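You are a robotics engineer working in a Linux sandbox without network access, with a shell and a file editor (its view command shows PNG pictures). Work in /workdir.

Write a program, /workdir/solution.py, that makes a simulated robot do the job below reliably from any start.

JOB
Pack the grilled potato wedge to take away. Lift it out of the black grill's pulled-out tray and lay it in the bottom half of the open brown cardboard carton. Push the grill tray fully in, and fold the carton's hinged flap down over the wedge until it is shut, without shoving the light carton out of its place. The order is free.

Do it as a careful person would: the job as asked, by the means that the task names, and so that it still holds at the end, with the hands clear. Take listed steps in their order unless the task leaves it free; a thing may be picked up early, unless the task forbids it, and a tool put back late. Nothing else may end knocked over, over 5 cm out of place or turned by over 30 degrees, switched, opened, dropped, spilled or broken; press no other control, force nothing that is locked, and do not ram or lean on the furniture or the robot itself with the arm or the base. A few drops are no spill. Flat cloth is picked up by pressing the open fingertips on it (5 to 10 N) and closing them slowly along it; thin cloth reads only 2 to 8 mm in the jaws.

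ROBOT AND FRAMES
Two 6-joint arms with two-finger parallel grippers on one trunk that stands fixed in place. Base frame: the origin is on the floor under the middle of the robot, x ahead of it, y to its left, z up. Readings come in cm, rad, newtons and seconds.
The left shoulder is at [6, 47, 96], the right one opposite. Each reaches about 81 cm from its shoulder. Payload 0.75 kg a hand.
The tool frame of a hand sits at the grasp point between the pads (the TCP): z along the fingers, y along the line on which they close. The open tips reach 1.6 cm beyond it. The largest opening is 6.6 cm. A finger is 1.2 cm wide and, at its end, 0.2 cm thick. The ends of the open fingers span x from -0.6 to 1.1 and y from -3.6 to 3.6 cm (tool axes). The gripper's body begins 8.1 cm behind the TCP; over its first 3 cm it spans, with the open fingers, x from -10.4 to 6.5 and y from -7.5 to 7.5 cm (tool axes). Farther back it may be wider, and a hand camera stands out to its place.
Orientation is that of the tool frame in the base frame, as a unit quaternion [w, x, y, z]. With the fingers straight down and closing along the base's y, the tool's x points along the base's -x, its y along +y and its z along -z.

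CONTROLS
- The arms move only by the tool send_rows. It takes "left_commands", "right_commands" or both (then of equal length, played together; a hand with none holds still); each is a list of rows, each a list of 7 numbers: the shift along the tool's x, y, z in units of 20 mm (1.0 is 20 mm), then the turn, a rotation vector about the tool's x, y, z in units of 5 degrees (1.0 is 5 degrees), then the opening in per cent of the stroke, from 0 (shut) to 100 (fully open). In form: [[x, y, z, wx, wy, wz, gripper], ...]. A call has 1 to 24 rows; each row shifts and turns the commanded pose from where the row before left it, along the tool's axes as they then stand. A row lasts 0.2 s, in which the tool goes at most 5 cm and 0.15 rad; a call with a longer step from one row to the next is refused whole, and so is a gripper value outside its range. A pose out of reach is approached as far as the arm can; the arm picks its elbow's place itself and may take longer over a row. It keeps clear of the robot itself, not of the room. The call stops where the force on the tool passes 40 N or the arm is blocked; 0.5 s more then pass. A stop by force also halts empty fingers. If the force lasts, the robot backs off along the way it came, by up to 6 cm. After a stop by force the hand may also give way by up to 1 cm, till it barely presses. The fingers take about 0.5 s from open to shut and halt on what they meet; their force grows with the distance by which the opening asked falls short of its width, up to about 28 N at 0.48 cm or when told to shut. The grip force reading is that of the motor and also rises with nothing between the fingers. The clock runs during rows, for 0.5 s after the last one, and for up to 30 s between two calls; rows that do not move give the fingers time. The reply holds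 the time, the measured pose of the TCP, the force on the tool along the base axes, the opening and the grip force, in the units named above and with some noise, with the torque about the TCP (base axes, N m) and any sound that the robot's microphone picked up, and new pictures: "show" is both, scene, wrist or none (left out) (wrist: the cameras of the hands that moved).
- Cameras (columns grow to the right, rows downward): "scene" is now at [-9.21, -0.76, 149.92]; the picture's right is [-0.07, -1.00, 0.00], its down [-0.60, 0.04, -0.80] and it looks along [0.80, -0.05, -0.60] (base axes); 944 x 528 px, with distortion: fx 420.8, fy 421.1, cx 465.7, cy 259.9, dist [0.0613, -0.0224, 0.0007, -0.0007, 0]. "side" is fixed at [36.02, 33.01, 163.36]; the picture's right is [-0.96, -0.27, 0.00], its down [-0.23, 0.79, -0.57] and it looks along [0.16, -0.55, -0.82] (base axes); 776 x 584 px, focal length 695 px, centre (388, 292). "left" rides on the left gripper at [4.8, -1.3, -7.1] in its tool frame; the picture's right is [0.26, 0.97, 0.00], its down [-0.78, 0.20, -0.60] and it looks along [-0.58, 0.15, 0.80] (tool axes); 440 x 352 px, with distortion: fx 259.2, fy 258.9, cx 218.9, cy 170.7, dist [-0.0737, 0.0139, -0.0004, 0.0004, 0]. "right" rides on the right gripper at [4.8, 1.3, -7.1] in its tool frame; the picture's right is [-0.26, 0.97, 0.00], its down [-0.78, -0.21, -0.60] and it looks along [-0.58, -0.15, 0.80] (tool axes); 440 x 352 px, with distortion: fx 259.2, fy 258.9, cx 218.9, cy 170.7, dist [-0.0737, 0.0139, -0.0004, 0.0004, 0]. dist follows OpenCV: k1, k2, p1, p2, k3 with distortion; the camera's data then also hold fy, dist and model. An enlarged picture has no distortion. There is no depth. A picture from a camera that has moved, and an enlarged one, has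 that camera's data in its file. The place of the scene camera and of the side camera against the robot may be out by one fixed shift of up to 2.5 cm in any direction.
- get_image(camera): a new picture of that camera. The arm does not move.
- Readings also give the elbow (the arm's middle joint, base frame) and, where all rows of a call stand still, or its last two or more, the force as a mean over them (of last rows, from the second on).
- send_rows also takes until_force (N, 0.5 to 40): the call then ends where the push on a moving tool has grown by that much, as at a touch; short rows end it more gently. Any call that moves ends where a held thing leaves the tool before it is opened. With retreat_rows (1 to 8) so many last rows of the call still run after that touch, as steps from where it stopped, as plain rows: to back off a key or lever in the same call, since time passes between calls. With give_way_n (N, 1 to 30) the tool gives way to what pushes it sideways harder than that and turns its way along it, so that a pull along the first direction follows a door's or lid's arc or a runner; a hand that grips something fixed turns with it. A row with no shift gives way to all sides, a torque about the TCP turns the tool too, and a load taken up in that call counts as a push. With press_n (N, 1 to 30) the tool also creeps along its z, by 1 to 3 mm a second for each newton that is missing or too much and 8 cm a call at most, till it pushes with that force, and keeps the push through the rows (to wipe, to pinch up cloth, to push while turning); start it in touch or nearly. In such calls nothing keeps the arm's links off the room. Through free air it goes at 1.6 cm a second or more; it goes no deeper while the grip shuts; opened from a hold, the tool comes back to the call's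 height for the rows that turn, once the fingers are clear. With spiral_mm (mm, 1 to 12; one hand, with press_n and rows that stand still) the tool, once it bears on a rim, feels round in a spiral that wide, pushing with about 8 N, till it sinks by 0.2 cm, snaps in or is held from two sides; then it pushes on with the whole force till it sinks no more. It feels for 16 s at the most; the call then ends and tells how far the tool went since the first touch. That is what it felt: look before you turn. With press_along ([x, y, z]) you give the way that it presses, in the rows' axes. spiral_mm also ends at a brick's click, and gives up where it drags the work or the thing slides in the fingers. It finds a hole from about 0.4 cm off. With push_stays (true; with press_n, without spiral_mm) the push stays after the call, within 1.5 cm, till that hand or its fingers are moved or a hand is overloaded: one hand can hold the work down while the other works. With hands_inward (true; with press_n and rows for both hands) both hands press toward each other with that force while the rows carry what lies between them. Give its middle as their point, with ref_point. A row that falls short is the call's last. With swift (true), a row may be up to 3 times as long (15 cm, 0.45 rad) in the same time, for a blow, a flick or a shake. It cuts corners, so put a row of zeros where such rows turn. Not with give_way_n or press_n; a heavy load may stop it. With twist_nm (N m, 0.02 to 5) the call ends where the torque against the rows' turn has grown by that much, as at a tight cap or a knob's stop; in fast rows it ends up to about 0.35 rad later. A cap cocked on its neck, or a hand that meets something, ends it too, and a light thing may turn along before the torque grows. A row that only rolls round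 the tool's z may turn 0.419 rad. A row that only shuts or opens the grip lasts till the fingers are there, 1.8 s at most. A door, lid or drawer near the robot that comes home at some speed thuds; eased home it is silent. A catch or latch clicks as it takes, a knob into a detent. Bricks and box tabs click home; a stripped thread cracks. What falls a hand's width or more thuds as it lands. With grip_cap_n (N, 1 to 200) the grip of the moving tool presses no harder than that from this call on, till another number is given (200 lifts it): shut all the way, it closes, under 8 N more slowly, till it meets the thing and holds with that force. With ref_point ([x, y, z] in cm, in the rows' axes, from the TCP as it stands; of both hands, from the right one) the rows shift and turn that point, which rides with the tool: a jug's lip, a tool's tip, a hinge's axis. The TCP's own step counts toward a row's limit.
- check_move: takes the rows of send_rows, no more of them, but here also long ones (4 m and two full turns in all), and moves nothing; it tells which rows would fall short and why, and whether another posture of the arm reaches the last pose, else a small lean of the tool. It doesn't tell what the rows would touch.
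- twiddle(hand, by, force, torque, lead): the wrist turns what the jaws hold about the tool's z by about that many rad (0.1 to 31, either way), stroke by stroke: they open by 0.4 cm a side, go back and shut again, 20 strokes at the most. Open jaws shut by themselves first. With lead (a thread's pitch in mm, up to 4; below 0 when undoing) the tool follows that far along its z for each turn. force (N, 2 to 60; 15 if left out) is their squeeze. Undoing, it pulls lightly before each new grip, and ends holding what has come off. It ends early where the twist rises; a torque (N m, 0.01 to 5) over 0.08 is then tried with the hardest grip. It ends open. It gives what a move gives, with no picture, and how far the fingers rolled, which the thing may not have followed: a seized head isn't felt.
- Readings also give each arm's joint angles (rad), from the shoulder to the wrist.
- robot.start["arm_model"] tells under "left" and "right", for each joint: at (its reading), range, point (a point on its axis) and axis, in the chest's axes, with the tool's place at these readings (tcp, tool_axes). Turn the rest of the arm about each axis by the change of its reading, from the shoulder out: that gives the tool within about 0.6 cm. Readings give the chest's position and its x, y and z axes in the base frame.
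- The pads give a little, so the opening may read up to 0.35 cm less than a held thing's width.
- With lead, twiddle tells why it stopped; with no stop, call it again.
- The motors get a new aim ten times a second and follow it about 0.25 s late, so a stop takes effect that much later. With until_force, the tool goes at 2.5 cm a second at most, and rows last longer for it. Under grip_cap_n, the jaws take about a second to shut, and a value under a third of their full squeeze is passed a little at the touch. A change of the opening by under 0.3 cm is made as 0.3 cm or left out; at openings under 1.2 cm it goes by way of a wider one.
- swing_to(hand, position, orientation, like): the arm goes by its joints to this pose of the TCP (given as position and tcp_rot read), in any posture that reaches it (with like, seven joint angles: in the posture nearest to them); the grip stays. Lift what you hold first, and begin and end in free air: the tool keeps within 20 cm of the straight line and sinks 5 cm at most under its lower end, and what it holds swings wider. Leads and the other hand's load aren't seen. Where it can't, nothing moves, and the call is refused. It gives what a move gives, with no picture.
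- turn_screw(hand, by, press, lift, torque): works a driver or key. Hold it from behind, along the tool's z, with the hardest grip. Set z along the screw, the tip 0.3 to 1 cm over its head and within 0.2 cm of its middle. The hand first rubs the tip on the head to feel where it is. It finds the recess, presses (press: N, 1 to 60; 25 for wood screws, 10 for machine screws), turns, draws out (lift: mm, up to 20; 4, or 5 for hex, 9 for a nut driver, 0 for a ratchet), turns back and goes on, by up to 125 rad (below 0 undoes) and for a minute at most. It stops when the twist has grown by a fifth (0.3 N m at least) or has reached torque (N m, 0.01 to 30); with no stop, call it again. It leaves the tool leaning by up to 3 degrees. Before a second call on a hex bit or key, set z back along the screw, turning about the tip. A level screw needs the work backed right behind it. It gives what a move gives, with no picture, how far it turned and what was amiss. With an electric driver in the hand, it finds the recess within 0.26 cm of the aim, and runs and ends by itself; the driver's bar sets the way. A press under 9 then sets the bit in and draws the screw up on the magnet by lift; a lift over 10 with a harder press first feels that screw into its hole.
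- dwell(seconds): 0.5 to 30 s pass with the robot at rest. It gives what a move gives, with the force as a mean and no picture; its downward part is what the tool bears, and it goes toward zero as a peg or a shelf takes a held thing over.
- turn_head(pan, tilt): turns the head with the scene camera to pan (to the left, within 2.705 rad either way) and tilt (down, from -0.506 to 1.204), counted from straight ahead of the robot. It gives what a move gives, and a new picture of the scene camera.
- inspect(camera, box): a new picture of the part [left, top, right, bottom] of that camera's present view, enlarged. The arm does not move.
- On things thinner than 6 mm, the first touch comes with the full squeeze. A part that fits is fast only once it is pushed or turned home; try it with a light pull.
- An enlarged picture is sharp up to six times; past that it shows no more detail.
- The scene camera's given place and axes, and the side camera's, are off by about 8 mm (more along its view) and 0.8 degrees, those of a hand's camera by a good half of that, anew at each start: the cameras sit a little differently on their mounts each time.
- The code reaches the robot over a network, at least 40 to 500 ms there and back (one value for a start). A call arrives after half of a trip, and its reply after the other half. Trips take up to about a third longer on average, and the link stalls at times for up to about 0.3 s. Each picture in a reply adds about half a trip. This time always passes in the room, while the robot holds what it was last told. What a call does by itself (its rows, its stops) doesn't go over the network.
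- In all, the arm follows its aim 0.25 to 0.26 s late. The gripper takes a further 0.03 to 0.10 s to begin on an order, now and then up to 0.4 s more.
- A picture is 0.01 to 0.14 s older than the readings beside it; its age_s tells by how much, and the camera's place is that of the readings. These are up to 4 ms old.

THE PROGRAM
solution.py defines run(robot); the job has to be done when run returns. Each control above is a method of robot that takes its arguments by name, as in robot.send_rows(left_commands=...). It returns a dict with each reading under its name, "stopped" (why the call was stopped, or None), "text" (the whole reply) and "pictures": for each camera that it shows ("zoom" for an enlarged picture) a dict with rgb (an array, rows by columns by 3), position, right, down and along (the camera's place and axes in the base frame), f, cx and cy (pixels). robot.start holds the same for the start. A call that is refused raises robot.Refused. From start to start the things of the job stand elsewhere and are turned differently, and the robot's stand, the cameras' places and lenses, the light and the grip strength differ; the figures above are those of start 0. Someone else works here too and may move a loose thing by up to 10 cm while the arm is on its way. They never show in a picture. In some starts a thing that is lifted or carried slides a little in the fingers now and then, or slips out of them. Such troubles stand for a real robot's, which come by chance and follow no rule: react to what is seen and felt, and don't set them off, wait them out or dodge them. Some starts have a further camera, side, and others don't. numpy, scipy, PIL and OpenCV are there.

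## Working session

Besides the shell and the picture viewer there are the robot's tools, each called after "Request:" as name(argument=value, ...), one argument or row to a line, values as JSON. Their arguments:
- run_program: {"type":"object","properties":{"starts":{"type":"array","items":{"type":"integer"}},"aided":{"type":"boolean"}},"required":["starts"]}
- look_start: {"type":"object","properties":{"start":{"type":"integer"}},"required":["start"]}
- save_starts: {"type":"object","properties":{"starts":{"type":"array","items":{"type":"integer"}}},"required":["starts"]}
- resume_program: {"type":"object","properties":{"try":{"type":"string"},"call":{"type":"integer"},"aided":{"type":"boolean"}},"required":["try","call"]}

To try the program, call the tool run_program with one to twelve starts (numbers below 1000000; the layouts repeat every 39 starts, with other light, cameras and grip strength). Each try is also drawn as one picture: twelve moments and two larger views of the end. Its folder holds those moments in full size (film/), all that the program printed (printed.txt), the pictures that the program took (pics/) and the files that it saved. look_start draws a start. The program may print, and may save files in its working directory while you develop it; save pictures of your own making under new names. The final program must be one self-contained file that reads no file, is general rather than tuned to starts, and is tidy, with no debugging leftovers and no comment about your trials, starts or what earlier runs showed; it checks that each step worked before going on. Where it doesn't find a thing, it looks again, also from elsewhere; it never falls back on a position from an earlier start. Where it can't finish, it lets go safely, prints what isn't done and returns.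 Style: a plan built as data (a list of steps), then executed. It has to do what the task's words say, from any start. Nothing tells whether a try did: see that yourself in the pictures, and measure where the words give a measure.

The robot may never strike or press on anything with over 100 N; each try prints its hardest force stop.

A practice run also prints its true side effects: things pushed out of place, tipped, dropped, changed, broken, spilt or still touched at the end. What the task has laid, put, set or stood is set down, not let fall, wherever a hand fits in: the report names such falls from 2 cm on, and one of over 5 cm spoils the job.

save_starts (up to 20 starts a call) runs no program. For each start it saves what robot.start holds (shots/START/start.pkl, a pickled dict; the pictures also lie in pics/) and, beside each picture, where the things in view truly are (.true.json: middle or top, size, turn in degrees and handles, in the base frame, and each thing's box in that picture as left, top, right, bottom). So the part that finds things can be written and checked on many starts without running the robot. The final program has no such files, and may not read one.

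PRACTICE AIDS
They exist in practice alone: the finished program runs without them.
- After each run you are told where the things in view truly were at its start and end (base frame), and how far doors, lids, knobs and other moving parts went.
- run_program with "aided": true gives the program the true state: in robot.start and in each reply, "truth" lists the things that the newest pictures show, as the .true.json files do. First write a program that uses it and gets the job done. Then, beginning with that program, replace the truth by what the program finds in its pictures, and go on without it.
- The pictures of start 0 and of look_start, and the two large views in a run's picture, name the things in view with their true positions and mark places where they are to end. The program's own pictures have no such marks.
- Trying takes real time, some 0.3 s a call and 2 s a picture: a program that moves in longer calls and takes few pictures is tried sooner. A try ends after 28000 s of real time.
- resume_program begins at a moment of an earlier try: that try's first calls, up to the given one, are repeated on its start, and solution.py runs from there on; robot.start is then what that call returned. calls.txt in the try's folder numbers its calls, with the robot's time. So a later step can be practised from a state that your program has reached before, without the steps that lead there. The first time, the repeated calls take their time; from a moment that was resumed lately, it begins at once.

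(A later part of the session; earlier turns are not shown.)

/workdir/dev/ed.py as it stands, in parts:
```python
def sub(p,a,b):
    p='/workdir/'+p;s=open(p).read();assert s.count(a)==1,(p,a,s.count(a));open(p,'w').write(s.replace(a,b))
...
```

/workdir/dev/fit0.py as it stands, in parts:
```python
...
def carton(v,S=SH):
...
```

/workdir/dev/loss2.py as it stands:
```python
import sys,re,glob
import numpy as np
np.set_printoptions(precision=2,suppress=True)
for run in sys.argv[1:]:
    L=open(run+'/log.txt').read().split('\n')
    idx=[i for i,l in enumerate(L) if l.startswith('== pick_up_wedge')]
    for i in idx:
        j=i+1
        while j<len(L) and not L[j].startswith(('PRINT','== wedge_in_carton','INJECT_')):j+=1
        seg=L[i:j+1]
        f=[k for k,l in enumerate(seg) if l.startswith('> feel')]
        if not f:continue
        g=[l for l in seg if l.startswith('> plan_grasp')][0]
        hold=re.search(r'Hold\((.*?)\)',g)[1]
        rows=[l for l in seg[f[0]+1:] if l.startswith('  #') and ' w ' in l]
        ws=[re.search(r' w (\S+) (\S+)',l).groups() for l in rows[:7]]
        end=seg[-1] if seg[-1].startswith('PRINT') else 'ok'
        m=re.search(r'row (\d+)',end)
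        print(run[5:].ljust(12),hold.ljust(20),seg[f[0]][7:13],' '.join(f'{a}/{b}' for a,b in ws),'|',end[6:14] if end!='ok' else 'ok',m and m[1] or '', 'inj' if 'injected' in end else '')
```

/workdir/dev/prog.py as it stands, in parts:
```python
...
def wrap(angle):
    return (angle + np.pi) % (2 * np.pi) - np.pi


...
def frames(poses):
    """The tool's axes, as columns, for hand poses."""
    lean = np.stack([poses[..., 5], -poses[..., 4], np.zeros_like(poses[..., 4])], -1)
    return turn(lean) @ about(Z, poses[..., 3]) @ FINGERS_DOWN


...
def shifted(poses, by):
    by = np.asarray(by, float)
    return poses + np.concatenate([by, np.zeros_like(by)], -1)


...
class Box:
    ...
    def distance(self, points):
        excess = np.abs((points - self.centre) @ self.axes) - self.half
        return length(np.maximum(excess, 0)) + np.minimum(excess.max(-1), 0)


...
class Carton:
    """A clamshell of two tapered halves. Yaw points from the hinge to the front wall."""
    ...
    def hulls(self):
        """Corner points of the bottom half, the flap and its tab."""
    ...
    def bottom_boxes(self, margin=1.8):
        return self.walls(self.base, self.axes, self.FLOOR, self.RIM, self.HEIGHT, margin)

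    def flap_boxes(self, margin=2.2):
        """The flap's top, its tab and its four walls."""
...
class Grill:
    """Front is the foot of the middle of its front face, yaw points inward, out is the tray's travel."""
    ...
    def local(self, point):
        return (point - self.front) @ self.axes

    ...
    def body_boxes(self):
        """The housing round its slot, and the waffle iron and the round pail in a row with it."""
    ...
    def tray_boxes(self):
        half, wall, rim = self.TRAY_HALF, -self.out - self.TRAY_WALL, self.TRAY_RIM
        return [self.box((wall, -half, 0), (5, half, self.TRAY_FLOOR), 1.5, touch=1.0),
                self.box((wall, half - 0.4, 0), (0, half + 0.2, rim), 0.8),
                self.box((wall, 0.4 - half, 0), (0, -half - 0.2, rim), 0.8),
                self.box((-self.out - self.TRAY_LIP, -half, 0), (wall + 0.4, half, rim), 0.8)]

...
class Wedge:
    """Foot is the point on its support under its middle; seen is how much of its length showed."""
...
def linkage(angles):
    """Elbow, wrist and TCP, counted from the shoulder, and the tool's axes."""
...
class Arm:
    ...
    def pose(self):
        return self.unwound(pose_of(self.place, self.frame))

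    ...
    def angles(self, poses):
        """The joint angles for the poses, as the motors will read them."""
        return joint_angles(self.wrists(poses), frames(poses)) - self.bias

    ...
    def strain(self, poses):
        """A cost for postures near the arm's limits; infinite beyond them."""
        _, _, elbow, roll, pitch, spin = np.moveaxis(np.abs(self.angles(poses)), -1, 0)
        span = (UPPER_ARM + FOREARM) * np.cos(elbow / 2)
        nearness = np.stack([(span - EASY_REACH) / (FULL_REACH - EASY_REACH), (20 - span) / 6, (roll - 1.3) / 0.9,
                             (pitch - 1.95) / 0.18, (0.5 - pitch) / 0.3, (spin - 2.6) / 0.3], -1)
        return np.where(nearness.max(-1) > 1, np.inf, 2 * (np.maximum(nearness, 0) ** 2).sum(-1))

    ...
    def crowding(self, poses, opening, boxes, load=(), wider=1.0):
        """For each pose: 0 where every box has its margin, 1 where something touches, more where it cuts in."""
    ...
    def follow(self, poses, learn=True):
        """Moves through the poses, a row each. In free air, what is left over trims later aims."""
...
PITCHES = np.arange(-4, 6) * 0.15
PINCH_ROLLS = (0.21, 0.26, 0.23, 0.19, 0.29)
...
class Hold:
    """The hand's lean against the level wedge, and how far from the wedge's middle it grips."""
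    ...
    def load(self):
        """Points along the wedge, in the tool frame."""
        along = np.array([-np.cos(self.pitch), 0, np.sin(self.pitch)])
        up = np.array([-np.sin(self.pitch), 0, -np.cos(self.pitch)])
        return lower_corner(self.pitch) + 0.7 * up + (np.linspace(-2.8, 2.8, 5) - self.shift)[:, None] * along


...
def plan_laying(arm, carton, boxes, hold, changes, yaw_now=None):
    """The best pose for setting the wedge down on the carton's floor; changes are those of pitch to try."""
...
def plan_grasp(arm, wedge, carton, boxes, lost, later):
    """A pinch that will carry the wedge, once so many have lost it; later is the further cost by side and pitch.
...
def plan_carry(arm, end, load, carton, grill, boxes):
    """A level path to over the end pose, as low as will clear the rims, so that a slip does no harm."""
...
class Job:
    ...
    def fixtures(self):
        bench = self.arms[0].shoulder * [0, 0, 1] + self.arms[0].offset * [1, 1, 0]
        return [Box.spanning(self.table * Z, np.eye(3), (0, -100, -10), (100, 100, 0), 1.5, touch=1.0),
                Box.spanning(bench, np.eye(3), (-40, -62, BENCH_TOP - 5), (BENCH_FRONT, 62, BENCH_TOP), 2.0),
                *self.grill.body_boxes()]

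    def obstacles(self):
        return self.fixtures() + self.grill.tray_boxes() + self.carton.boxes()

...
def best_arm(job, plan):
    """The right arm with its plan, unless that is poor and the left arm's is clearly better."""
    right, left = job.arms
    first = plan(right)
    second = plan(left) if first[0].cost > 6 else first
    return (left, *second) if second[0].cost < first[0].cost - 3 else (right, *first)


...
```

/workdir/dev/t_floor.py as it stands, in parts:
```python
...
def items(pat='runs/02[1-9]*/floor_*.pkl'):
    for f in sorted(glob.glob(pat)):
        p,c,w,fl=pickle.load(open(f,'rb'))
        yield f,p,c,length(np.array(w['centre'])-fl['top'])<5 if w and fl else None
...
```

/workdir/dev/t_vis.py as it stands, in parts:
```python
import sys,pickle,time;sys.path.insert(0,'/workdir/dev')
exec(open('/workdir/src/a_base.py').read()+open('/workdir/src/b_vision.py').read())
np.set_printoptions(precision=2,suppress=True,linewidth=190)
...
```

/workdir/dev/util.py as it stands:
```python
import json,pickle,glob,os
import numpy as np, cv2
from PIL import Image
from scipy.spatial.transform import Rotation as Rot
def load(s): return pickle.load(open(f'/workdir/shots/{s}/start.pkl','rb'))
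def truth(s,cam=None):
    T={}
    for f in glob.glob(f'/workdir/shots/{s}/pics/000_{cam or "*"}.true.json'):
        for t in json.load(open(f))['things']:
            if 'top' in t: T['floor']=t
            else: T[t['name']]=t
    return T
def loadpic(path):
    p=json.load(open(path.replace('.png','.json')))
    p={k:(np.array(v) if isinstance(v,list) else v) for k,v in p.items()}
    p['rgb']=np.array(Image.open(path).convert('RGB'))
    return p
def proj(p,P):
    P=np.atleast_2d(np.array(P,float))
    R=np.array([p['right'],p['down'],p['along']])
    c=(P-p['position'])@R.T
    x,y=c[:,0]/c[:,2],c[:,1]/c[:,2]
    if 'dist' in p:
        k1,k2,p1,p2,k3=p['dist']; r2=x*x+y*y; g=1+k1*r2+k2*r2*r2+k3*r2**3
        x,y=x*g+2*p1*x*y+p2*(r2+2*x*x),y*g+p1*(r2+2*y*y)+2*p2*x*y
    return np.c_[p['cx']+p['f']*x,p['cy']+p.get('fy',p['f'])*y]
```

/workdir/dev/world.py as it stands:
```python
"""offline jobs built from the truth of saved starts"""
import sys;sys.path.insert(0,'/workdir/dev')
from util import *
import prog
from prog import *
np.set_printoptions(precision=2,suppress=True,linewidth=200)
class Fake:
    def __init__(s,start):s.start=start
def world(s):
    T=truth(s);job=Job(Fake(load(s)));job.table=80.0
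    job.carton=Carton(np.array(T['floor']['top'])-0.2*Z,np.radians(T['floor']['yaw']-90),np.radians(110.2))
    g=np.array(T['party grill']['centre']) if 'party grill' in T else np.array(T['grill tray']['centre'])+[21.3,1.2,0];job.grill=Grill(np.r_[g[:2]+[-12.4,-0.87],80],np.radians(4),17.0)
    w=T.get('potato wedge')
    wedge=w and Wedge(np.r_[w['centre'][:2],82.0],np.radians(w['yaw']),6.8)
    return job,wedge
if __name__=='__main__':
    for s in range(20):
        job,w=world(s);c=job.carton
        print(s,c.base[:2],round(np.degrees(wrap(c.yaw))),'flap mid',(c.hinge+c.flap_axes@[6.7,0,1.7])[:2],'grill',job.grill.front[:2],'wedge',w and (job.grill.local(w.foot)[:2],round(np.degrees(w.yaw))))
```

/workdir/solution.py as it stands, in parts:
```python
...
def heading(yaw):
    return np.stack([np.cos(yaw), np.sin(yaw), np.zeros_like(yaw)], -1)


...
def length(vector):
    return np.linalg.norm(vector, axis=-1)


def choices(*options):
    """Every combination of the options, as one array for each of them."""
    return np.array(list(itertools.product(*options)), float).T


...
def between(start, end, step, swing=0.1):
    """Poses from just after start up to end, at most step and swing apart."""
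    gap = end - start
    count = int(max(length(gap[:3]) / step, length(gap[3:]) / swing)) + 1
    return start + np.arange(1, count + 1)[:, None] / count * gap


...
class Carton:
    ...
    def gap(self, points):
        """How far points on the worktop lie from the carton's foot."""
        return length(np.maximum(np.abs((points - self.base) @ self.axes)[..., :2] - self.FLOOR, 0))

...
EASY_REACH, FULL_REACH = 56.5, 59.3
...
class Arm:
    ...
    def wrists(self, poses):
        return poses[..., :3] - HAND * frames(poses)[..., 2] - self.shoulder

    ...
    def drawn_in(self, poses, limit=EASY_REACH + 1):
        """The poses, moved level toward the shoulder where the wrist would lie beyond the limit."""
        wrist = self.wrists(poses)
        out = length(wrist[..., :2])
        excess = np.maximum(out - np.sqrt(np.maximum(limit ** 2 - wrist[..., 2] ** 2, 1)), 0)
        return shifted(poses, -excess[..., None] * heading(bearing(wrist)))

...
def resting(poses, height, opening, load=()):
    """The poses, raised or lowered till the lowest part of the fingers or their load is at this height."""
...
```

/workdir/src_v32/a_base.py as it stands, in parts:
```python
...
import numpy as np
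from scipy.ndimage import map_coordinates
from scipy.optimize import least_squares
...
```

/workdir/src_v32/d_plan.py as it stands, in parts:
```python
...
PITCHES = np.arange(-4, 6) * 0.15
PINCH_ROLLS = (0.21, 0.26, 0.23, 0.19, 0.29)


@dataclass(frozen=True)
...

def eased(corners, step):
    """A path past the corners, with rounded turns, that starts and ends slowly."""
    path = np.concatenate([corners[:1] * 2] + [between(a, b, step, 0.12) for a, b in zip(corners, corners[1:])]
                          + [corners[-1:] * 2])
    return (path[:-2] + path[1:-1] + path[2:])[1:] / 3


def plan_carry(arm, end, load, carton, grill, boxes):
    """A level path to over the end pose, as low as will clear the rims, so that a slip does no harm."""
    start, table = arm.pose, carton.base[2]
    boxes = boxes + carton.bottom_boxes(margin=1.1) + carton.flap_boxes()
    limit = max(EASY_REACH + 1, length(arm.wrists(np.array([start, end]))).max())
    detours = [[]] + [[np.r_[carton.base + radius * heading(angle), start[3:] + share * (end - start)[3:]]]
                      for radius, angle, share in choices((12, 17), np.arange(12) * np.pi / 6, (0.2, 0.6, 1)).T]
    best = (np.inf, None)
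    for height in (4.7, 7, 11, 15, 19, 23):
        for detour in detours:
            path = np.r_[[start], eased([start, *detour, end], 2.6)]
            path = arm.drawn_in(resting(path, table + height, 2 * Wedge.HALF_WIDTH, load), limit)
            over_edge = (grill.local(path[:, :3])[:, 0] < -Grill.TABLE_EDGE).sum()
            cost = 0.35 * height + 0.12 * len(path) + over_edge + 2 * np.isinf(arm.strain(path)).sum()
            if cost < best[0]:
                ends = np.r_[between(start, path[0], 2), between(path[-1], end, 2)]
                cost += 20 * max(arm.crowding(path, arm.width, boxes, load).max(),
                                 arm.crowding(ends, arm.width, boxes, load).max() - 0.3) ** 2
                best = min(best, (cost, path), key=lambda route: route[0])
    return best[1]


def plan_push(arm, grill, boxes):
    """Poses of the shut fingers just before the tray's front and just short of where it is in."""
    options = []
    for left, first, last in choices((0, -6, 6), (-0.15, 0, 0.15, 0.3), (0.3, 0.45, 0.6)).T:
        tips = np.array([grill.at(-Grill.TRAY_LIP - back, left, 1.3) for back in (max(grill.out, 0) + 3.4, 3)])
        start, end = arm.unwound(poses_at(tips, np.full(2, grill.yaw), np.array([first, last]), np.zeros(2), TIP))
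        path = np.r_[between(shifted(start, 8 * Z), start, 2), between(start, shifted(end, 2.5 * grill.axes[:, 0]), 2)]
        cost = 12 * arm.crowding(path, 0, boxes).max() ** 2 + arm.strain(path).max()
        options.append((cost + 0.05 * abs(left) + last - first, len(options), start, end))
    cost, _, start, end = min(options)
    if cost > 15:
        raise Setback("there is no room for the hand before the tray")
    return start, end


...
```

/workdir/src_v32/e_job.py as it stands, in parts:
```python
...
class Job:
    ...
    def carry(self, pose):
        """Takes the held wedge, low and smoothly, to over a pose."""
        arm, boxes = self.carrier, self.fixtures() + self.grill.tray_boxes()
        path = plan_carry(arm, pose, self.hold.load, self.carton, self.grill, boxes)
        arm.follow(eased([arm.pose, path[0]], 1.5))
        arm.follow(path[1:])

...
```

```bash
cd /workdir && cat >> dev/world.py <<'E'
def random_world(seed):
    rng=np.random.default_rng(seed);job,_=world(0)
    tx=rng.choice([35.2,35.2,40.2,40.2,40.2,45.2,50.2]);ty=-40.2 if tx<36 and rng.random()<.3 else -35.2
    job.grill=Grill(np.array([tx+8.9,ty+0.33,80]),np.radians(4),17.0)
    while True:
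        job.carton=Carton(np.array([tx+rng.uniform(-7.2,2.8),ty+rng.uniform(26,42),80]),rng.uniform(-np.pi,np.pi),np.radians(110.2))
        pts=np.concatenate(job.carton.hulls())
        if min(b.distance(pts).min() for b in job.grill.tray_boxes()+job.grill.body_boxes())>0.7:break
    return job,Wedge(np.array([tx+rng.uniform(-7,8),ty+rng.uniform(-4,14),82.0]),rng.uniform(-np.pi,np.pi),6.8)
def put(arm,pose):
    arm.read_angles=arm.angles(pose);_,_,p,f=linkage(arm.read_angles);arm.read_place=p+arm.anchor;arm.read_frame=f;arm.width=1.4
E
cat > dev/t_carry.py <<'E'
from world import *
import time,pickle
from multiprocessing import Pool
def prep(seed):
    job,w=world(seed) if seed<20 else random_world(seed)
    if w is None:return
    boxes=job.obstacles();job.wedge=w
    def plan(arm):
        holds={(side,pitch):Hold(pitch,-side*PINCH_ROLLS[0]) for side in(1,-1) for pitch in PITCHES}
        later={k:min(plan_laying(arm,job.carton,boxes,h,(-.3,-.15,0,.15,.3)).cost,30) for k,h in holds.items()}
        return plan_grasp(arm,w,job.carton,boxes,0,later)
    arm,g,h=best_arm(job,plan)
    if g.crowding>1:return
    return seed,arm.side,shifted(g.pose,2.1*g.back/g.back[2]),h
def one(x):
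    seed,side,start,h=x
    job,w=world(seed) if seed<20 else random_world(seed)
    arm=job.arms[side=='left'];put(arm,start);boxes=job.obstacles()
    l=plan_laying(arm,job.carton,boxes,h,np.arange(-4,5)*.1,arm.pose[3]);t=time.time()
    p=plan_carry(arm,l.pose,h.load,job.carton,job.grill,job.fixtures()+job.grill.tray_boxes());t=time.time()-t
    low=(p[:,None,:3]+h.load@np.swapaxes(frames(p),1,2))[:,2,2]-0.6-80
    bx=job.fixtures()+job.grill.tray_boxes()+job.carton.bottom_boxes(margin=1.1)+job.carton.flap_boxes()
    return seed,side[0],np.degrees(wrap(job.carton.yaw)),low.max(),low[-1],len(p),arm.crowding(p,1.4,bx,h.load).max(),np.isinf(arm.strain(p)).sum(),job.grill.local(p[:,:3])[:,0].min(),t
if __name__=='__main__':
    import os
    with Pool(2) as P:
        if not os.path.exists('/tmp/prep.pkl'):pickle.dump([x for x in P.map(prep,range(100)) if x],open('/tmp/prep.pkl','wb'))
        res=P.map(one,pickle.load(open('/tmp/prep.pkl','rb')))
    for r in sorted(res,key=lambda r:r[2]):
        if r[3]>6.5 or r[6]>0.45 or r[7]:print('%3d %s yaw%5.0f top%5.1f end%5.1f n%3d cr%.2f inf%d minx%4.0f t%.1f'%r)
    a=np.array([r[3:] for r in res]);print(len(res),'top>6.5',(a[:,0]>6.5).sum(),'top>9',(a[:,0]>9).sum(),'mean',a.mean(0))
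E
cd dev && time OMP_NUM_THREADS=1 python3 t_carry.py
```

```text
 59 r yaw -178 top  5.0 end  5.0 n 15 cr1.01 inf0 minx -14 t2.1
  0 r yaw -162 top 11.3 end 11.3 n 13 cr0.00 inf0 minx  -8 t3.0
 64 r yaw  -65 top 11.3 end 11.3 n 14 cr0.00 inf0 minx  -9 t1.6
 42 r yaw  -47 top 11.8 end 11.8 n 12 cr0.00 inf0 minx -12 t2.0
 94 r yaw   -0 top 11.3 end 11.3 n 15 cr0.00 inf0 minx -11 t1.7
  4 r yaw   32 top 11.3 end 11.3 n 18 cr0.00 inf0 minx  -6 t1.2
 96 r yaw   36 top 11.3 end 11.3 n 20 cr0.07 inf0 minx -10 t0.9
 46 r yaw   44 top 11.3 end 11.3 n 16 cr0.57 inf0 minx -14 t2.2
 84 r yaw   54 top 11.3 end 11.3 n 18 cr0.10 inf0 minx -12 t0.8
  9 r yaw   55 top 12.1 end 12.1 n 15 cr1.27 inf0 minx  -6 t2.5
 49 r yaw   56 top 11.3 end 11.3 n 16 cr0.00 inf0 minx -15 t0.8
 54 r yaw   60 top 11.3 end 11.3 n 14 cr0.12 inf0 minx -13 t0.8
 75 r yaw   66 top 11.6 end 11.6 n 17 cr0.75 inf0 minx -12 t2.1
 11 r yaw   71 top 11.3 end 11.3 n 20 cr0.00 inf0 minx -11 t1.0
 55 r yaw   74 top 15.3 end 15.3 n 19 cr0.63 inf0 minx -10 t2.2
 26 r yaw   77 top 15.3 end 15.3 n 14 cr0.00 inf0 minx -13 t1.0
 56 r yaw   81 top 11.4 end 11.4 n 22 cr0.08 inf0 minx -14 t0.9
 57 r yaw   81 top 11.3 end 11.3 n 19 cr0.00 inf0 minx -12 t0.8
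 43 r yaw   91 top 19.3 end 19.3 n 14 cr0.00 inf0 minx -14 t1.3
  6 r yaw   91 top 19.3 end 19.3 n 17 cr0.00 inf0 minx -15 t1.8
 81 r yaw   95 top 19.3 end 19.3 n 15 cr0.04 inf0 minx -12 t2.1
 89 r yaw  100 top 19.3 end 19.3 n 19 cr0.08 inf0 minx -10 t2.4
 30 r yaw  102 top 13.3 end 11.8 n 41 cr0.00 inf0 minx -13 t1.4
 69 r yaw  103 top 15.3 end 15.3 n 19 cr0.00 inf0 minx -14 t1.6
 45 r yaw  107 top 15.3 end 15.3 n 20 cr0.15 inf0 minx -17 t1.3
 53 r yaw  115 top 19.3 end 19.3 n 17 cr0.00 inf0 minx -18 t1.4
 60 r yaw  131 top 11.3 end 11.3 n 17 cr0.00 inf0 minx -18 t0.8
 91 r yaw  139 top 11.3 end 11.3 n 18 cr0.00 inf0 minx -17 t0.7
 35 r yaw  147 top 11.3 end 11.3 n 15 cr0.06 inf0 minx -15 t0.8
 14 r yaw  152 top  5.5 end  5.5 n 13 cr1.01 inf0 minx -11 t2.4
 27 r yaw  155 top  7.6 end  7.5 n 21 cr0.00 inf0 minx -19 t0.4
93 top>6.5 29 top>9 28 mean [  7.61   7.57  16.31   0.07   0.   -12.07   0.61]
real	6m29.268s
user	12m26.207s
sys	0m8.654s
```

```bash
cd /workdir && python3 dev/loss2.py $(ls -d runs/0[2-3]*/ | sed 's#/$##' | while read r; do [ -f $r/log.txt ] && echo $r; done) 2>/dev/null | grep -v inj | awk '{$3="";$4="";print}' | cut -c1-150 | tail -75
```

```text
024_start17 -0.150,   -0.058 1.3/4.1 1.3/4.7 1.3/4.4 1.3/3.9 1.3/3.5 1.27/3.4 1.27/3.1 | ok
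024_start19 0.000,   -0.101 1.38/4.8 1.38/4.1 1.38/4.0 1.38/4.2 1.38/3.8 1.38/4.0 1.38/4.0 | ok
024_start43 0.45,   -0.23 1.34/6.4 1.34/5.6 1.34/6.1 1.34/5.9 1.34/5.7 1.34/6.0 1.34/5.3 | ok
024_start48 0.30,   -0.054 1.35/3.5 1.32/3.1 1.32/3.3 1.32/3.5 1.32/3.2 1.32/3.4 1.32/2.9 | ok
025_start1 0.150,   -0.037 1.32/3.8 1.32/4.0 1.32/3.5 1.32/3.6 1.32/3.8 | lay the
025_start18 -0.45,   0.051 1.43/3.7 1.43/3.6 1.43/4.2 1.43/3.9 1.43/3.1 1.43/3.8 1.43/4.3 | ok
025_start5 0.000,   -0.28 1.41/4.1 1.41/4.1 1.41/4.1 1.41/4.1 0.0/22.3 | lay the 7
025_start5 0.000,   -0.068 1.34/5.3 1.34/5.2 1.34/5.9 1.34/5.5 1.34/5.5 1.34/5.7 1.34/5.8 | ok
026_start3 0.000,   -0.43 1.37/5.4 1.37/5.6 1.37/5.6 1.37/5.3 0.0/0.1 | lay the 5
026_start3 0.150,   0.017 1.32/3.8 1.32/4.1 1.32/4.4 1.32/4.2 0.0/8.4 | lay the 8
026_start3 -0.150,   -0.067 1.39/5.7 1.27/2.2 1.27/2.6 1.27/2.6 1.27/2.8 1.27/3.2 1.27/3.1 | ok
028_start18 0.150,   0.059 1.47/3.5 1.47/3.6 1.47/4.1 1.47/3.7 1.47/3.8 1.47/3.3 1.47/3.7 | ok
028_start2 0.150,   -0.009 1.27/4.1 1.27/3.9 1.27/4.0 1.27/4.3 1.16/8.7 1.16/9.3 1.16/8.0 | ok
028_start8 0.150,   0.001 1.3/3.4 0.02/0.1 | lift the 8
028_start8 0.150,   -0.033 1.39/3.9 0.0/16.6 | lift the 10
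028_start8 0.150,   0.003 1.34/4.0 1.34/4.1 1.34/4.1 1.34/3.9 1.32/3.2 1.32/3.0 1.32/3.2 | ok
029_start10 0.150,   0.053 1.27/3.4 1.27/3.3 1.27/3.7 1.27/3.3 1.27/3.8 1.27/3.3 1.27/3.2 | ok
029_start14 0.150,   -0.066 1.37/5.5 0.0/16.1 | lift the 9
029_start14 -0.150,   0.044 1.55/2.4 1.55/2.9 1.55/2.3 1.55/2.4 0.0/0.0 | lay the 5
029_start14 0.30,   0.001 1.44/6.2 1.44/6.4 1.44/6.5 0.0/12.3 | lay the 3
029_start14 0.150,   -0.037 1.3/5.2 0.0/25.9 | lift the 8
029_start14 0.150,   0.006 1.55/4.8 0.0/18.3 | lift the 8
029_start14 0.150,   0.011 1.51/3.8 1.51/4.3 1.51/4.1 1.51/4.9 1.48/3.1 1.48/3.6 1.48/3.4 | ok
029_start16 0.30,   -0.57 1.33/4.8 1.33/5.0 1.33/5.1 1.33/5.4 0.0/2.2 | lay the 7
029_start16 0.30,   0.031 1.29/4.6 1.29/5.0 1.29/4.6 1.29/5.2 1.29/4.9 1.29/4.6 1.29/4.9 | ok
029_start6 0.000,   -0.033 1.36/4.3 1.36/4.0 1.36/4.1 1.36/4.4 1.36/3.9 1.36/3.6 1.36/3.8 | ok
030_start55 0.30,   -0.45 1.3/3.9 1.3/3.3 1.3/4.2 1.3/3.7 1.3/3.7 | lay the
032_start23 0.150,   -0.24 1.37/4.4 0.0/25.9 | lift the 7
032_start23 0.150,   0.002 1.29/3.6 0.0/2.1 | lift the 7
032_start23 0.30,   -0.006 1.37/6.2 0.89/0.1 0.0/26.0 | lift the 1
032_start23 0.150,   0.003 1.33/4.2 0.0/2.8 | lift the 7
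032_start23 0.150,   0.000 1.26/3.5 0.0/1.0 | lift the 7
032_start23 0.30,   0.003 1.41/3.7 0.0/0.1 | lift the 7
032_start23 0.150,   0.023 1.33/4.6 0.04/0.0 | lift the 10
032_start23 0.150,   -0.019 1.29/3.7 0.0/5.0 | lift the 6
032_start23 0.150,   -0.019 1.41/3.6 0.0/24.3 | lift the 6
032_start23 0.150,   0.017 1.29/5.6 0.0/11.1 | lift the 9
032_start23 0.150,   -0.018 1.26/2.5 0.0/6.9 | lift the 7
032_start23 0.30,   0.030 1.44/3.8 0.0/25.8 | lift the 7
032_start23 0.150,   0.006 1.33/5.3 0.81/0.1 0.0/0.0 | lift the 1
032_start23 0.000,   0.037 1.33/3.0 1.29/2.7 1.29/3.1 1.29/3.1 1.29/2.9 1.29/2.8 1.29/2.9 | ok
032_start25 0.45,   -0.28 1.27/4.0 0.0/0.4 | lift the 6
032_start25 0.45,   0.003 1.07/11.8 0.0/0.0 | lift the 6
032_start25 0.30,   0.001 1.34/5.6 0.0/0.0 | lift the 9
032_start25 0.30,   -0.009 1.31/4.1 0.0/0.1 | lift the 7
032_start25 0.30,   0.047 1.26/3.8 0.04/0.0 | lift the 7
032_start25 0.30,   -0.044 1.42/6.0 0.0/25.6 | lift the 8
032_start25 0.30,   0.013 1.33/5.0 0.0/0.1 | lift the 8
032_start25 0.30,   -0.001 1.27/2.3 0.0/5.9 | lift the 8
032_start25 0.45,   -0.012 1.29/3.7 0.0/1.5 | lift the 7
032_start25 0.30,   0.024 1.29/5.7 1.29/6.0 1.29/5.9 1.29/6.2 1.29/6.0 1.29/5.7 1.29/6.1 | ok
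032_start26 -0.30,   -0.141 1.33/5.9 1.33/5.1 1.33/5.2 1.33/5.4 1.33/5.6 1.33/5.0 1.33/5.6 | ok
032_start28 0.150,   -0.096 1.35/3.3 1.35/3.4 1.35/3.4 1.35/3.5 1.35/3.8 1.35/3.5 1.35/3.7 | ok
035_start10 0.000,   -0.26 1.36/4.4 0.0/1.0 | lift the 10
035_start10 0.000,   0.010 1.34/2.5 1.27/3.4 1.27/3.2 1.27/2.6 1.27/3.6 1.27/2.8 1.27/2.8 | ok
035_start12 0.30,   -0.190 1.32/3.6 0.0/19.9 | lift the 10
035_start12 0.000,   0.069 1.32/4.5 1.32/4.8 1.32/4.8 1.32/4.8 1.32/4.9 1.32/4.9 1.32/4.8 | ok
035_start23 0.000,   -0.22 1.33/3.6 1.33/3.7 1.33/3.5 0.0/25.7 | lay the 4
035_start23 0.000,   0.030 1.33/3.9 1.29/2.5 1.29/3.1 1.29/3.1 1.29/2.0 1.29/2.5 1.29/2.3 | lay the 1
035_start25 0.000,   0.063 1.36/5.3 1.35/5.0 1.35/4.8 1.35/4.9 1.35/5.0 1.35/4.5 1.35/5.0 | ok
035_start26 -0.30,   0.26 [ 1.36/4.0 0.0/19.7 | lift the 5
035_start26 0.000,   -0.103 1.33/4.1 0.04/0.1 | lift the 6
035_start26 0.000,   0.023 1.33/5.2 1.29/3.6 1.29/4.1 1.29/4.1 0.0/0.0 | lay the 5
035_start26 0.000,   -0.045 1.36/3.5 0.12/1.7 | lift the 4
035_start26 0.000,   0.012 1.29/4.9 0.0/0.0 | lift the 8
035_start26 0.000,   0.002 1.33/3.7 0.0/25.8 | lift the 6
035_start26 0.000,   -0.028 1.33/5.2 1.29/4.2 1.29/4.7 1.29/3.8 1.29/4.3 1.29/4.2 1.29/5.0 | ok
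035_start28 0.000,   -0.085 1.35/4.2 0.0/24.8 | lift the 10
035_start28 0.000,   -0.026 1.3/3.6 0.0/24.3 | lift the 6
035_start28 0.000,   -0.001 1.32/4.5 1.32/3.9 1.32/3.8 1.32/4.0 0.0/7.3 | lay the 9
035_start28 0.000,   0.028 1.57/4.4 1.54/3.9 1.54/3.9 1.54/3.8 1.54/3.7 1.54/3.5 1.54/3.8 | ok
035_start4 0.45,   -0.26 1.4/5.2 1.4/4.8 1.4/5.2 1.4/5.1 1.4/4.9 1.4/5.1 1.4/5.0 | ok
035_start8 0.45,   -0.25 1.34/4.5 1.34/4.5 1.32/4.5 1.32/4.9 1.32/4.4 1.32/4.3 1.32/4.9 | ok
039_start62 0.000,   -0.40 1.36/5.5 1.36/4.9 1.36/4.6 1.36/5.8 1.36/5.1 1.36/5.4 1.36/5.0 | ok
039_start63 0.000,   -0.027 1.4/4.8 1.4/3.8 1.4/4.0 1.4/4.1 1.4/3.8 1.4/3.6 1.4/4.4 | ok
```

```bash
cd /workdir && cp -r src src_v33 && cp solution.py dev/final_v33.py && cat > dev/t_cem.py <<'E'
from world import *
import time,pickle
from multiprocessing import Pool
from scipy.interpolate import BSpline
CARRY_HEIGHT=4.7
def risk(path,load,carton,grill):
    mid=path[...,:3]+frames(path)@load.mean(0)
    above=np.maximum(mid[...,2]-carton.base[2]-CARRY_HEIGHT-1.1,0)
    near=np.clip(1.5-carton.gap(mid)/5,0,1)
    inward=grill.local(mid)[...,0]
    off=np.clip(-Grill.TABLE_EDGE+1.5-inward,0,2)+np.clip(inward+1,0,1)
    return above,near,off
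def plan2(arm,end,load,carton,grill,boxes,pop=48,rounds=12,seeds=2):
    start,table=arm.pose,carton.base[2]
    boxes=boxes+carton.bottom_boxes(margin=1.1)+carton.flap_boxes()
    limit=max(EASY_REACH+1,length(arm.wrists(np.array([start,end]))).max())
    ends=np.array([start,end]);ends[:,2]=CARRY_HEIGHT
    K=3
    basis=BSpline.design_matrix(np.linspace(0,1,24),np.r_[0,0,np.linspace(0,1,K+1),1,1],2).toarray()
    def paths(vias):
        n=len(vias)
        poses=basis@np.concatenate([np.broadcast_to(ends[:1],(n,1,6)),vias,np.broadcast_to(ends[1:],(n,1,6))],1)
        return arm.drawn_in(resting(poses,table+np.maximum(poses[...,2],CARRY_HEIGHT),2*Wedge.HALF_WIDTH,load),limit)
    def costs(vias):
        p=paths(vias);d=np.diff(p,axis=1);step=length(d[...,:3])
        above,near,off=risk(p[:,1:],load,carton,grill)
        crowd=arm.crowding(p.reshape(-1,6),arm.width,boxes,load).reshape(len(p),-1)
        c=(np.maximum(step,20*length(d[...,3:]))*(0.05+0.4*off+np.minimum(above,4)*0.08*near+0.008*above)).sum(1)
        return c+20*crowd[:,1:-1].max(1)**2+2*(crowd**2).sum(1)+0.2*np.minimum(arm.strain(p),10).sum(1)+(np.maximum(step-3,0)**2).sum(1)
    radius,angle,height=choices((12,17),np.arange(12)*np.pi/6,(CARRY_HEIGHT,11,20))
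    share=np.array([.35,.65,.9])[:,None]
    line=ends[0]+share*(ends[1]-ends[0])
    vias=np.tile(line,(len(radius),1,1))
    via=carton.base[:2]+radius[:,None]*heading(angle)[:,:2]
    vias[:,0,:2]=(start[:2]+via)/2;vias[:,1,:2]=via;vias[:,2,:2]=(via+2*end[:2])/3
    vias[:,:,2]=height[:,None]
    c=costs(vias);rng=np.random.default_rng(0);best=(np.inf,None)
    picks=[np.argmin(np.where(height==h,c,np.inf)) for h in (CARRY_HEIGHT,11,20)]
    for k in picks:
        mean,spread=vias[k],np.tile([2.5,2.5,2,.5,.2,.2],(K,1))
        for _ in range(rounds):
            tr=mean+spread*rng.standard_normal((pop,K,6));tr[0]=mean
            cc=costs(tr);o=np.argsort(cc)[:pop//6]
            if cc[o[0]]<best[0]:best=(cc[o[0]],tr[o[0]])
            spread=0.5*spread+0.5*np.sqrt(((tr[o]-mean)**2).mean(0));mean=tr[o].mean(0)
    return paths(best[1][None])[0]
def danger(p,load,job):
    f=np.concatenate([between(a,b,0.5) for a,b in zip(p,p[1:])]);s=np.r_[0,length(np.diff(f[:,:3],axis=0))]
    above,near,off=risk(f,load,job.carton,job.grill)
    return (s*(above>1)*(near>.7)).sum(),(s*(off>0.9)).sum(),above.max(),s.sum()
def one(x):
    seed,side,start,h=x
    job,w=world(seed) if seed<20 else random_world(seed)
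    arm=job.arms[side=='left'];put(arm,start);boxes=job.obstacles()
    l=plan_laying(arm,job.carton,boxes,h,np.arange(-4,5)*.1,arm.pose[3])
    bx=job.fixtures()+job.grill.tray_boxes()+job.carton.bottom_boxes(margin=1.1)+job.carton.flap_boxes()
    out=[seed,np.degrees(wrap(job.carton.yaw))]
    for f in(plan_carry,plan2):
        t=time.time();p=f(arm,l.pose,h.load,job.carton,job.grill,job.fixtures()+job.grill.tray_boxes());t=time.time()-t
        p=np.r_[p,resting(p[-1:],80+4.7,1.7,h.load)]
        fine=np.concatenate([between(a,b,0.7) for a,b in zip(p,p[1:])])
        out+=[*danger(p,h.load,job),arm.crowding(fine,1.4,bx,h.load).max(),length(p[:,4:]).max(),t]
    return tuple(out)
if __name__=='__main__':
    hard=[59,0,64,42,94,4,96,46,84,9,49,54,75,11,55,26,56,57,43,6,81,89,30,69,45,53,60,91,35,14,27,1,2,3]
    with Pool(2) as P:res=P.map(one,[x for x in pickle.load(open('/tmp/prep.pkl','rb')) if x[0] in hard])
    for r in sorted(res,key=lambda r:r[1]):print(('%3d yaw%5.0f'+' | dang%3.0f off%3.0f top%3.0f len%3.0f cr%.2f lean%.1f t%2.0f'*2)%r)
    print(np.mean(res,0))
E
cd dev && time OMP_NUM_THREADS=1 python3 t_cem.py
```

```text
 59 yaw -178 | dang  0 off  0 top  0 len 32 cr1.00 lean0.5 t 2 | dang  0 off  0 top  0 len 35 cr0.94 lean0.5 t 5
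  0 yaw -162 | dang 15 off  0 top  6 len 32 cr0.00 lean0.6 t 3 | dang  0 off  0 top  0 len 28 cr0.58 lean0.6 t 5
  3 yaw  -76 | dang  0 off  0 top  0 len 41 cr0.00 lean0.2 t 0 | dang  0 off  0 top  0 len 41 cr0.00 lean0.2 t 5
 64 yaw  -65 | dang 15 off  0 top  6 len 36 cr0.00 lean0.4 t 2 | dang  0 off  0 top  0 len 30 cr0.48 lean0.4 t 5
 42 yaw  -47 | dang 14 off  0 top  7 len 32 cr0.16 lean0.8 t 2 | dang  0 off  0 top  0 len 27 cr0.67 lean0.8 t 5
  1 yaw   -3 | dang  0 off  0 top  0 len 30 cr0.00 lean0.2 t 0 | dang  0 off  0 top  0 len 30 cr0.00 lean0.2 t 5
  2 yaw   -1 | dang  0 off  0 top  0 len 40 cr0.01 lean0.5 t 1 | dang  0 off  0 top  0 len 40 cr0.01 lean0.5 t 5
 94 yaw   -0 | dang 15 off  0 top  6 len 38 cr0.00 lean0.5 t 2 | dang  0 off  0 top  0 len 32 cr0.48 lean0.5 t 6
  4 yaw   32 | dang 13 off  0 top  6 len 43 cr0.00 lean0.5 t 1 | dang  3 off  0 top  6 len 39 cr0.01 lean0.6 t 5
 96 yaw   36 | dang 13 off  0 top  6 len 48 cr0.55 lean0.4 t 1 | dang  0 off  0 top  1 len 43 cr0.00 lean0.4 t 6
 46 yaw   44 | dang 14 off  0 top  6 len 41 cr0.61 lean0.5 t 3 | dang  0 off  0 top  1 len 37 cr0.83 lean0.5 t 5
 84 yaw   54 | dang 16 off  0 top  6 len 45 cr0.11 lean0.2 t 1 | dang  0 off  0 top  2 len 43 cr0.04 lean0.3 t 5
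  9 yaw   55 | dang 17 off  0 top  7 len 38 cr1.39 lean0.8 t 2 | dang 16 off  0 top 14 len 51 cr1.10 lean0.8 t 4
 49 yaw   56 | dang 16 off  0 top  6 len 38 cr0.00 lean0.2 t 1 | dang  0 off  0 top  6 len 36 cr0.01 lean0.2 t 6
 54 yaw   60 | dang 17 off  0 top  6 len 32 cr0.12 lean0.2 t 1 | dang  0 off  0 top  3 len 31 cr0.04 lean0.4 t 5
 75 yaw   66 | dang 14 off 13 top  6 len 40 cr0.75 lean0.8 t 2 | dang  8 off  0 top  8 len 41 cr0.84 lean0.8 t 5
 11 yaw   71 | dang 16 off 15 top  6 len 45 cr0.22 lean0.4 t 1 | dang 18 off  0 top 14 len 43 cr0.01 lean0.5 t 5
 55 yaw   74 | dang 19 off  0 top 10 len 51 cr1.24 lean0.6 t 2 | dang 18 off  0 top 14 len 55 cr0.76 lean0.6 t 5
 26 yaw   77 | dang 19 off  0 top 10 len 38 cr0.00 lean0.5 t 1 | dang  8 off  0 top  9 len 36 cr0.24 lean0.5 t 5
 56 yaw   81 | dang 15 off  3 top  6 len 54 cr0.10 lean0.2 t 1 | dang  6 off  0 top  8 len 53 cr0.03 lean0.5 t 5
 57 yaw   81 | dang 15 off  4 top  6 len 46 cr0.00 lean0.2 t 1 | dang  0 off  0 top  5 len 40 cr0.10 lean0.2 t 5
 43 yaw   91 | dang 22 off  0 top 14 len 40 cr0.00 lean0.2 t 1 | dang 16 off  0 top 15 len 41 cr0.14 lean0.2 t 5
  6 yaw   91 | dang 23 off  0 top 14 len 48 cr0.22 lean0.2 t 2 | dang  1 off  0 top  6 len 48 cr0.00 lean0.4 t 5
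 81 yaw   95 | dang 22 off  0 top 14 len 46 cr0.12 lean0.2 t 1 | dang 16 off  0 top 14 len 46 cr0.03 lean0.5 t 5
 89 yaw  100 | dang 23 off  0 top 14 len 54 cr1.13 lean0.6 t 2 | dang  0 off  0 top  0 len 55 cr0.11 lean0.7 t 5
 30 yaw  102 | dang 16 off 19 top  8 len 57 cr0.01 lean0.6 t 1 | dang 13 off  0 top  9 len 50 cr0.44 lean0.6 t 5
 69 yaw  103 | dang 19 off 13 top 10 len 50 cr0.00 lean0.4 t 1 | dang  7 off  0 top 10 len 42 cr0.00 lean0.4 t 5
 45 yaw  107 | dang 19 off  0 top 10 len 49 cr0.47 lean0.5 t 1 | dang  0 off  0 top  0 len 44 cr0.01 lean0.7 t 5
 53 yaw  115 | dang 22 off  0 top 14 len 42 cr1.09 lean0.2 t 2 | dang 16 off  0 top 12 len 42 cr0.07 lean0.4 t 6
 60 yaw  131 | dang 16 off  0 top  6 len 41 cr0.00 lean0.2 t 1 | dang  0 off  0 top  1 len 35 cr0.06 lean0.4 t 5
 91 yaw  139 | dang 14 off  0 top  6 len 43 cr0.01 lean0.4 t 1 | dang  0 off  0 top  0 len 38 cr0.00 lean0.5 t 5
 35 yaw  147 | dang 16 off  0 top  6 len 34 cr0.09 lean0.5 t 1 | dang  0 off  0 top  0 len 32 cr0.44 lean0.5 t 5
 14 yaw  152 | dang  0 off  0 top  0 len 24 cr1.12 lean0.8 t 2 | dang  0 off  0 top  0 len 28 cr0.99 lean0.8 t 5
 27 yaw  155 | dang 12 off  0 top  2 len 45 cr0.00 lean0.8 t 0 | dang  0 off  0 top  1 len 42 cr0.02 lean0.8 t 5
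[45.   52.4  14.35  1.98  6.86 41.59  0.31  0.44  1.45  4.34  0.    4.7  39.88  0.28  0.5   4.92]
real	2m8.232s
user	3m51.641s
sys	0m1.794s
```

```bash
cd /workdir && python3 - <<'E'
import sys,re;sys.path.insert(0,'dev')
from ed import sub
s=open('src/d_plan.py').read()
a=s.index('def eased(');b=s.index('def plan_push(')
new='''def eased(corners, step):
    """Poses along the corners, at most step apart, that start and end slowly."""
    gaps = np.diff(corners, axis=0)
    progress = np.r_[0, np.cumsum(np.maximum(length(gaps[:, :3]) / step, length(gaps[:, 3:]) / 0.12))]
    marks = np.pad(np.linspace(0, progress[-1], int(progress[-1]) + 2), 2, "edge")
    marks = (marks[:-2] + marks[1:-1] + marks[2:])[1:] / 3
    return np.transpose([np.interp(marks, progress, column) for column in np.transpose(corners)])


def refine(cost, middle, spread, rounds=12, count=48):
    """Lowers a cost of many candidates at once by drawing them round the best so far; returns cost and candidate."""
    random, best = np.random.default_rng(0), middle
    for _ in range(rounds):
        draws = np.r_[[best], middle + spread * random.standard_normal((count, *middle.shape))]
        costs = cost(draws)
        elite = draws[np.argsort(costs)[:count // 6]]
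        best, spread = elite[0], (spread + np.sqrt(((elite - middle) ** 2).mean(0))) / 2
        middle = elite.mean(0)
    return costs.min(), best


def plan_carry(arm, end, load, carton, grill, boxes):
    """A smooth path to over the end pose that keeps low, above all near the carton, so that a slip does no harm.

    Three bends shape it, whose z is the height of the wedge's underside over the worktop.
    """
    boxes = boxes + carton.bottom_boxes(margin=1.1) + carton.flap_boxes()
    ends = np.array([arm.pose, end])
    limit = max(EASY_REACH + 1, length(arm.wrists(ends)).max())
    ends[:, 2] = CARRY_HEIGHT
    spline = BSpline(np.r_[0, 0, np.linspace(0, 1, 4), 1, 1], np.eye(5), 2)(np.linspace(0, 1, 24))

    def paths(bends):
        poses = spline[:, 1:-1] @ bends + spline[:, [0, -1]] @ ends
        heights = np.maximum(poses[..., 2], CARRY_HEIGHT)
        return arm.drawn_in(resting(poses, carton.base[2] + heights, 2 * Wedge.HALF_WIDTH, load), limit), heights

    def costs(bends):
        path, heights = paths(bends)
        gaps, places, rise = np.diff(path, axis=1), path[:, 1:, :3], heights[:, 1:] - CARRY_HEIGHT
        steps, inward = length(gaps[..., :3]), grill.local(places)[..., 0]
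        off_worktop = np.clip(1.5 - Grill.TABLE_EDGE - inward, 0, 2) + np.clip(inward + 1, 0, 1)
        near_carton = np.clip(1.5 - carton.gap(places) / 5, 0, 1)
        risk = 0.05 + 0.008 * rise + 0.08 * np.minimum(rise, 4) * near_carton + 0.4 * off_worktop
        crowd = arm.crowding(path[:, 1:].reshape(-1, 6), arm.width, boxes, load).reshape(risk.shape)
        return (risk * np.maximum(steps, 20 * length(gaps[..., 3:])) + 12 * crowd ** 2 + np.maximum(steps - 3, 0) ** 2
                + 0.2 * np.minimum(arm.strain(path[:, 1:]), 10)).sum(1)

    radius, angle = choices((12, 17), np.arange(12) * np.pi / 6)
    detours = np.r_[carton.base + radius[:, None] * heading(angle), [ends.mean(0)[:3]]] - ends.mean(0)[:3]
    bends = shifted(between(*ends, 1e3) * np.ones((3, 1)), 0 * Z)
    bends = shifted(np.linspace(*ends, 5)[1:-1], detours[:, None] * [[0.5], [1], [0.4]])
    found = []
    for height in (CARRY_HEIGHT, 11, 20):
        bends[..., 2] = height
        found.append(refine(costs, bends[costs(bends).argmin()], np.array([2.5, 2.5, 2, 0.5, 0.2, 0.2])))
        if found[-1][0] < 3:
            break
    return paths(min(found, key=lambda route: route[0])[1])[0]


'''.replace("    bends = shifted(between(*ends, 1e3) * np.ones((3, 1)), 0 * Z)\n","")
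s=s[:a]+new+s[b:]
s=s.replace("PINCH_ROLLS = (0.21, 0.26, 0.23, 0.19, 0.29)\n","PINCH_ROLLS = (0.21, 0.26, 0.23, 0.19, 0.29)\nCARRY_HEIGHT = 4.7\n")
open('src/d_plan.py','w').write(s)
sub('src/a_base.py','from scipy.ndimage','from scipy.interpolate import BSpline\nfrom scipy.ndimage')
sub('src/e_job.py','arm.follow(path[1:])','arm.follow(eased(path, 2.6))')
E
python3 dev/build.py && cd dev && sed -i 's/for f in(plan_carry,plan2):/for f in(plan_carry,):/; s/lean%.1f t%2.0f.\*2/lean%.1f t%2.0f n%d'"'"'/; s/length(p\[:,4:\]).max(),t\]/length(p[:,4:]).max(),t,len(eased(p,2.6))]/' t_cem.py && time OMP_NUM_THREADS=1 python3 t_cem.py
```

```text
 59 yaw -178 | dang  0 off  0 top  0 len 34 cr0.93 lean0.5 t 2 n16
  0 yaw -162 | dang  0 off  0 top  0 len 28 cr0.58 lean0.6 t 2 n14
  3 yaw  -76 | dang  0 off  0 top  0 len 41 cr0.00 lean0.2 t 2 n23
 64 yaw  -65 | dang  0 off  0 top  0 len 30 cr0.48 lean0.4 t 2 n14
 42 yaw  -47 | dang  0 off  0 top  1 len 26 cr0.72 lean0.8 t 2 n13
  1 yaw   -3 | dang  0 off  0 top  0 len 30 cr0.00 lean0.2 t 2 n14
  2 yaw   -1 | dang  0 off  0 top  0 len 40 cr0.01 lean0.5 t 2 n21
 94 yaw   -0 | dang  0 off  0 top  0 len 32 cr0.47 lean0.5 t 1 n16
  4 yaw   32 | dang  0 off  0 top  5 len 38 cr0.04 lean0.5 t 5 n19
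 96 yaw   36 | dang  0 off  0 top  0 len 43 cr0.03 lean0.4 t 2 n24
 46 yaw   44 | dang  0 off  0 top  1 len 42 cr0.83 lean0.5 t 2 n20
 84 yaw   54 | dang  0 off  0 top  2 len 43 cr0.08 lean0.3 t 5 n22
  9 yaw   55 | dang 16 off  0 top 13 len 49 cr0.98 lean0.8 t 5 n22
 49 yaw   56 | dang  0 off  0 top  4 len 33 cr0.14 lean0.5 t 2 n18
 54 yaw   60 | dang  0 off  0 top  2 len 32 cr0.00 lean0.5 t 2 n15
 75 yaw   66 | dang  2 off  0 top  9 len 41 cr0.87 lean0.8 t 5 n24
 11 yaw   71 | dang 17 off  0 top 13 len 43 cr0.17 lean0.4 t 6 n19
 55 yaw   74 | dang 17 off  0 top 15 len 57 cr0.67 lean0.6 t 5 n25
 26 yaw   77 | dang  8 off  0 top 10 len 37 cr0.34 lean0.5 t 5 n18
 56 yaw   81 | dang  7 off  0 top  6 len 55 cr0.11 lean0.4 t 5 n25
 57 yaw   81 | dang  0 off  0 top  6 len 41 cr0.02 lean0.6 t 5 n20
 43 yaw   91 | dang  3 off  0 top 14 len 48 cr0.05 lean0.4 t 5 n22
  6 yaw   91 | dang  4 off  0 top  7 len 46 cr0.01 lean0.7 t 5 n21
 81 yaw   95 | dang 16 off  0 top 15 len 47 cr0.10 lean0.5 t 5 n21
 89 yaw  100 | dang  0 off  0 top  2 len 52 cr0.21 lean0.6 t 5 n23
 30 yaw  102 | dang 18 off  0 top 16 len 55 cr0.25 lean0.6 t 5 n42
 69 yaw  103 | dang  2 off  0 top 11 len 47 cr0.09 lean0.4 t 5 n21
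 45 yaw  107 | dang  0 off  0 top  0 len 44 cr0.00 lean0.7 t 2 n20
 53 yaw  115 | dang  5 off  5 top  5 len 37 cr0.13 lean0.5 t 5 n23
 60 yaw  131 | dang  0 off  0 top  1 len 37 cr0.04 lean0.4 t 2 n18
 91 yaw  139 | dang  0 off  0 top  0 len 37 cr0.02 lean0.5 t 1 n17
 35 yaw  147 | dang  0 off  0 top  1 len 31 cr0.43 lean0.6 t 2 n15
 14 yaw  152 | dang  0 off  0 top  0 len 26 cr0.97 lean0.8 t 2 n13
 27 yaw  155 | dang  0 off  0 top  1 len 41 cr0.02 lean0.8 t 2 n19
[45.   52.4   3.42  0.15  4.76 40.1   0.29  0.53  3.1  19.91]
real	1m2.357s
user	2m0.567s
sys	0m1.742s
```

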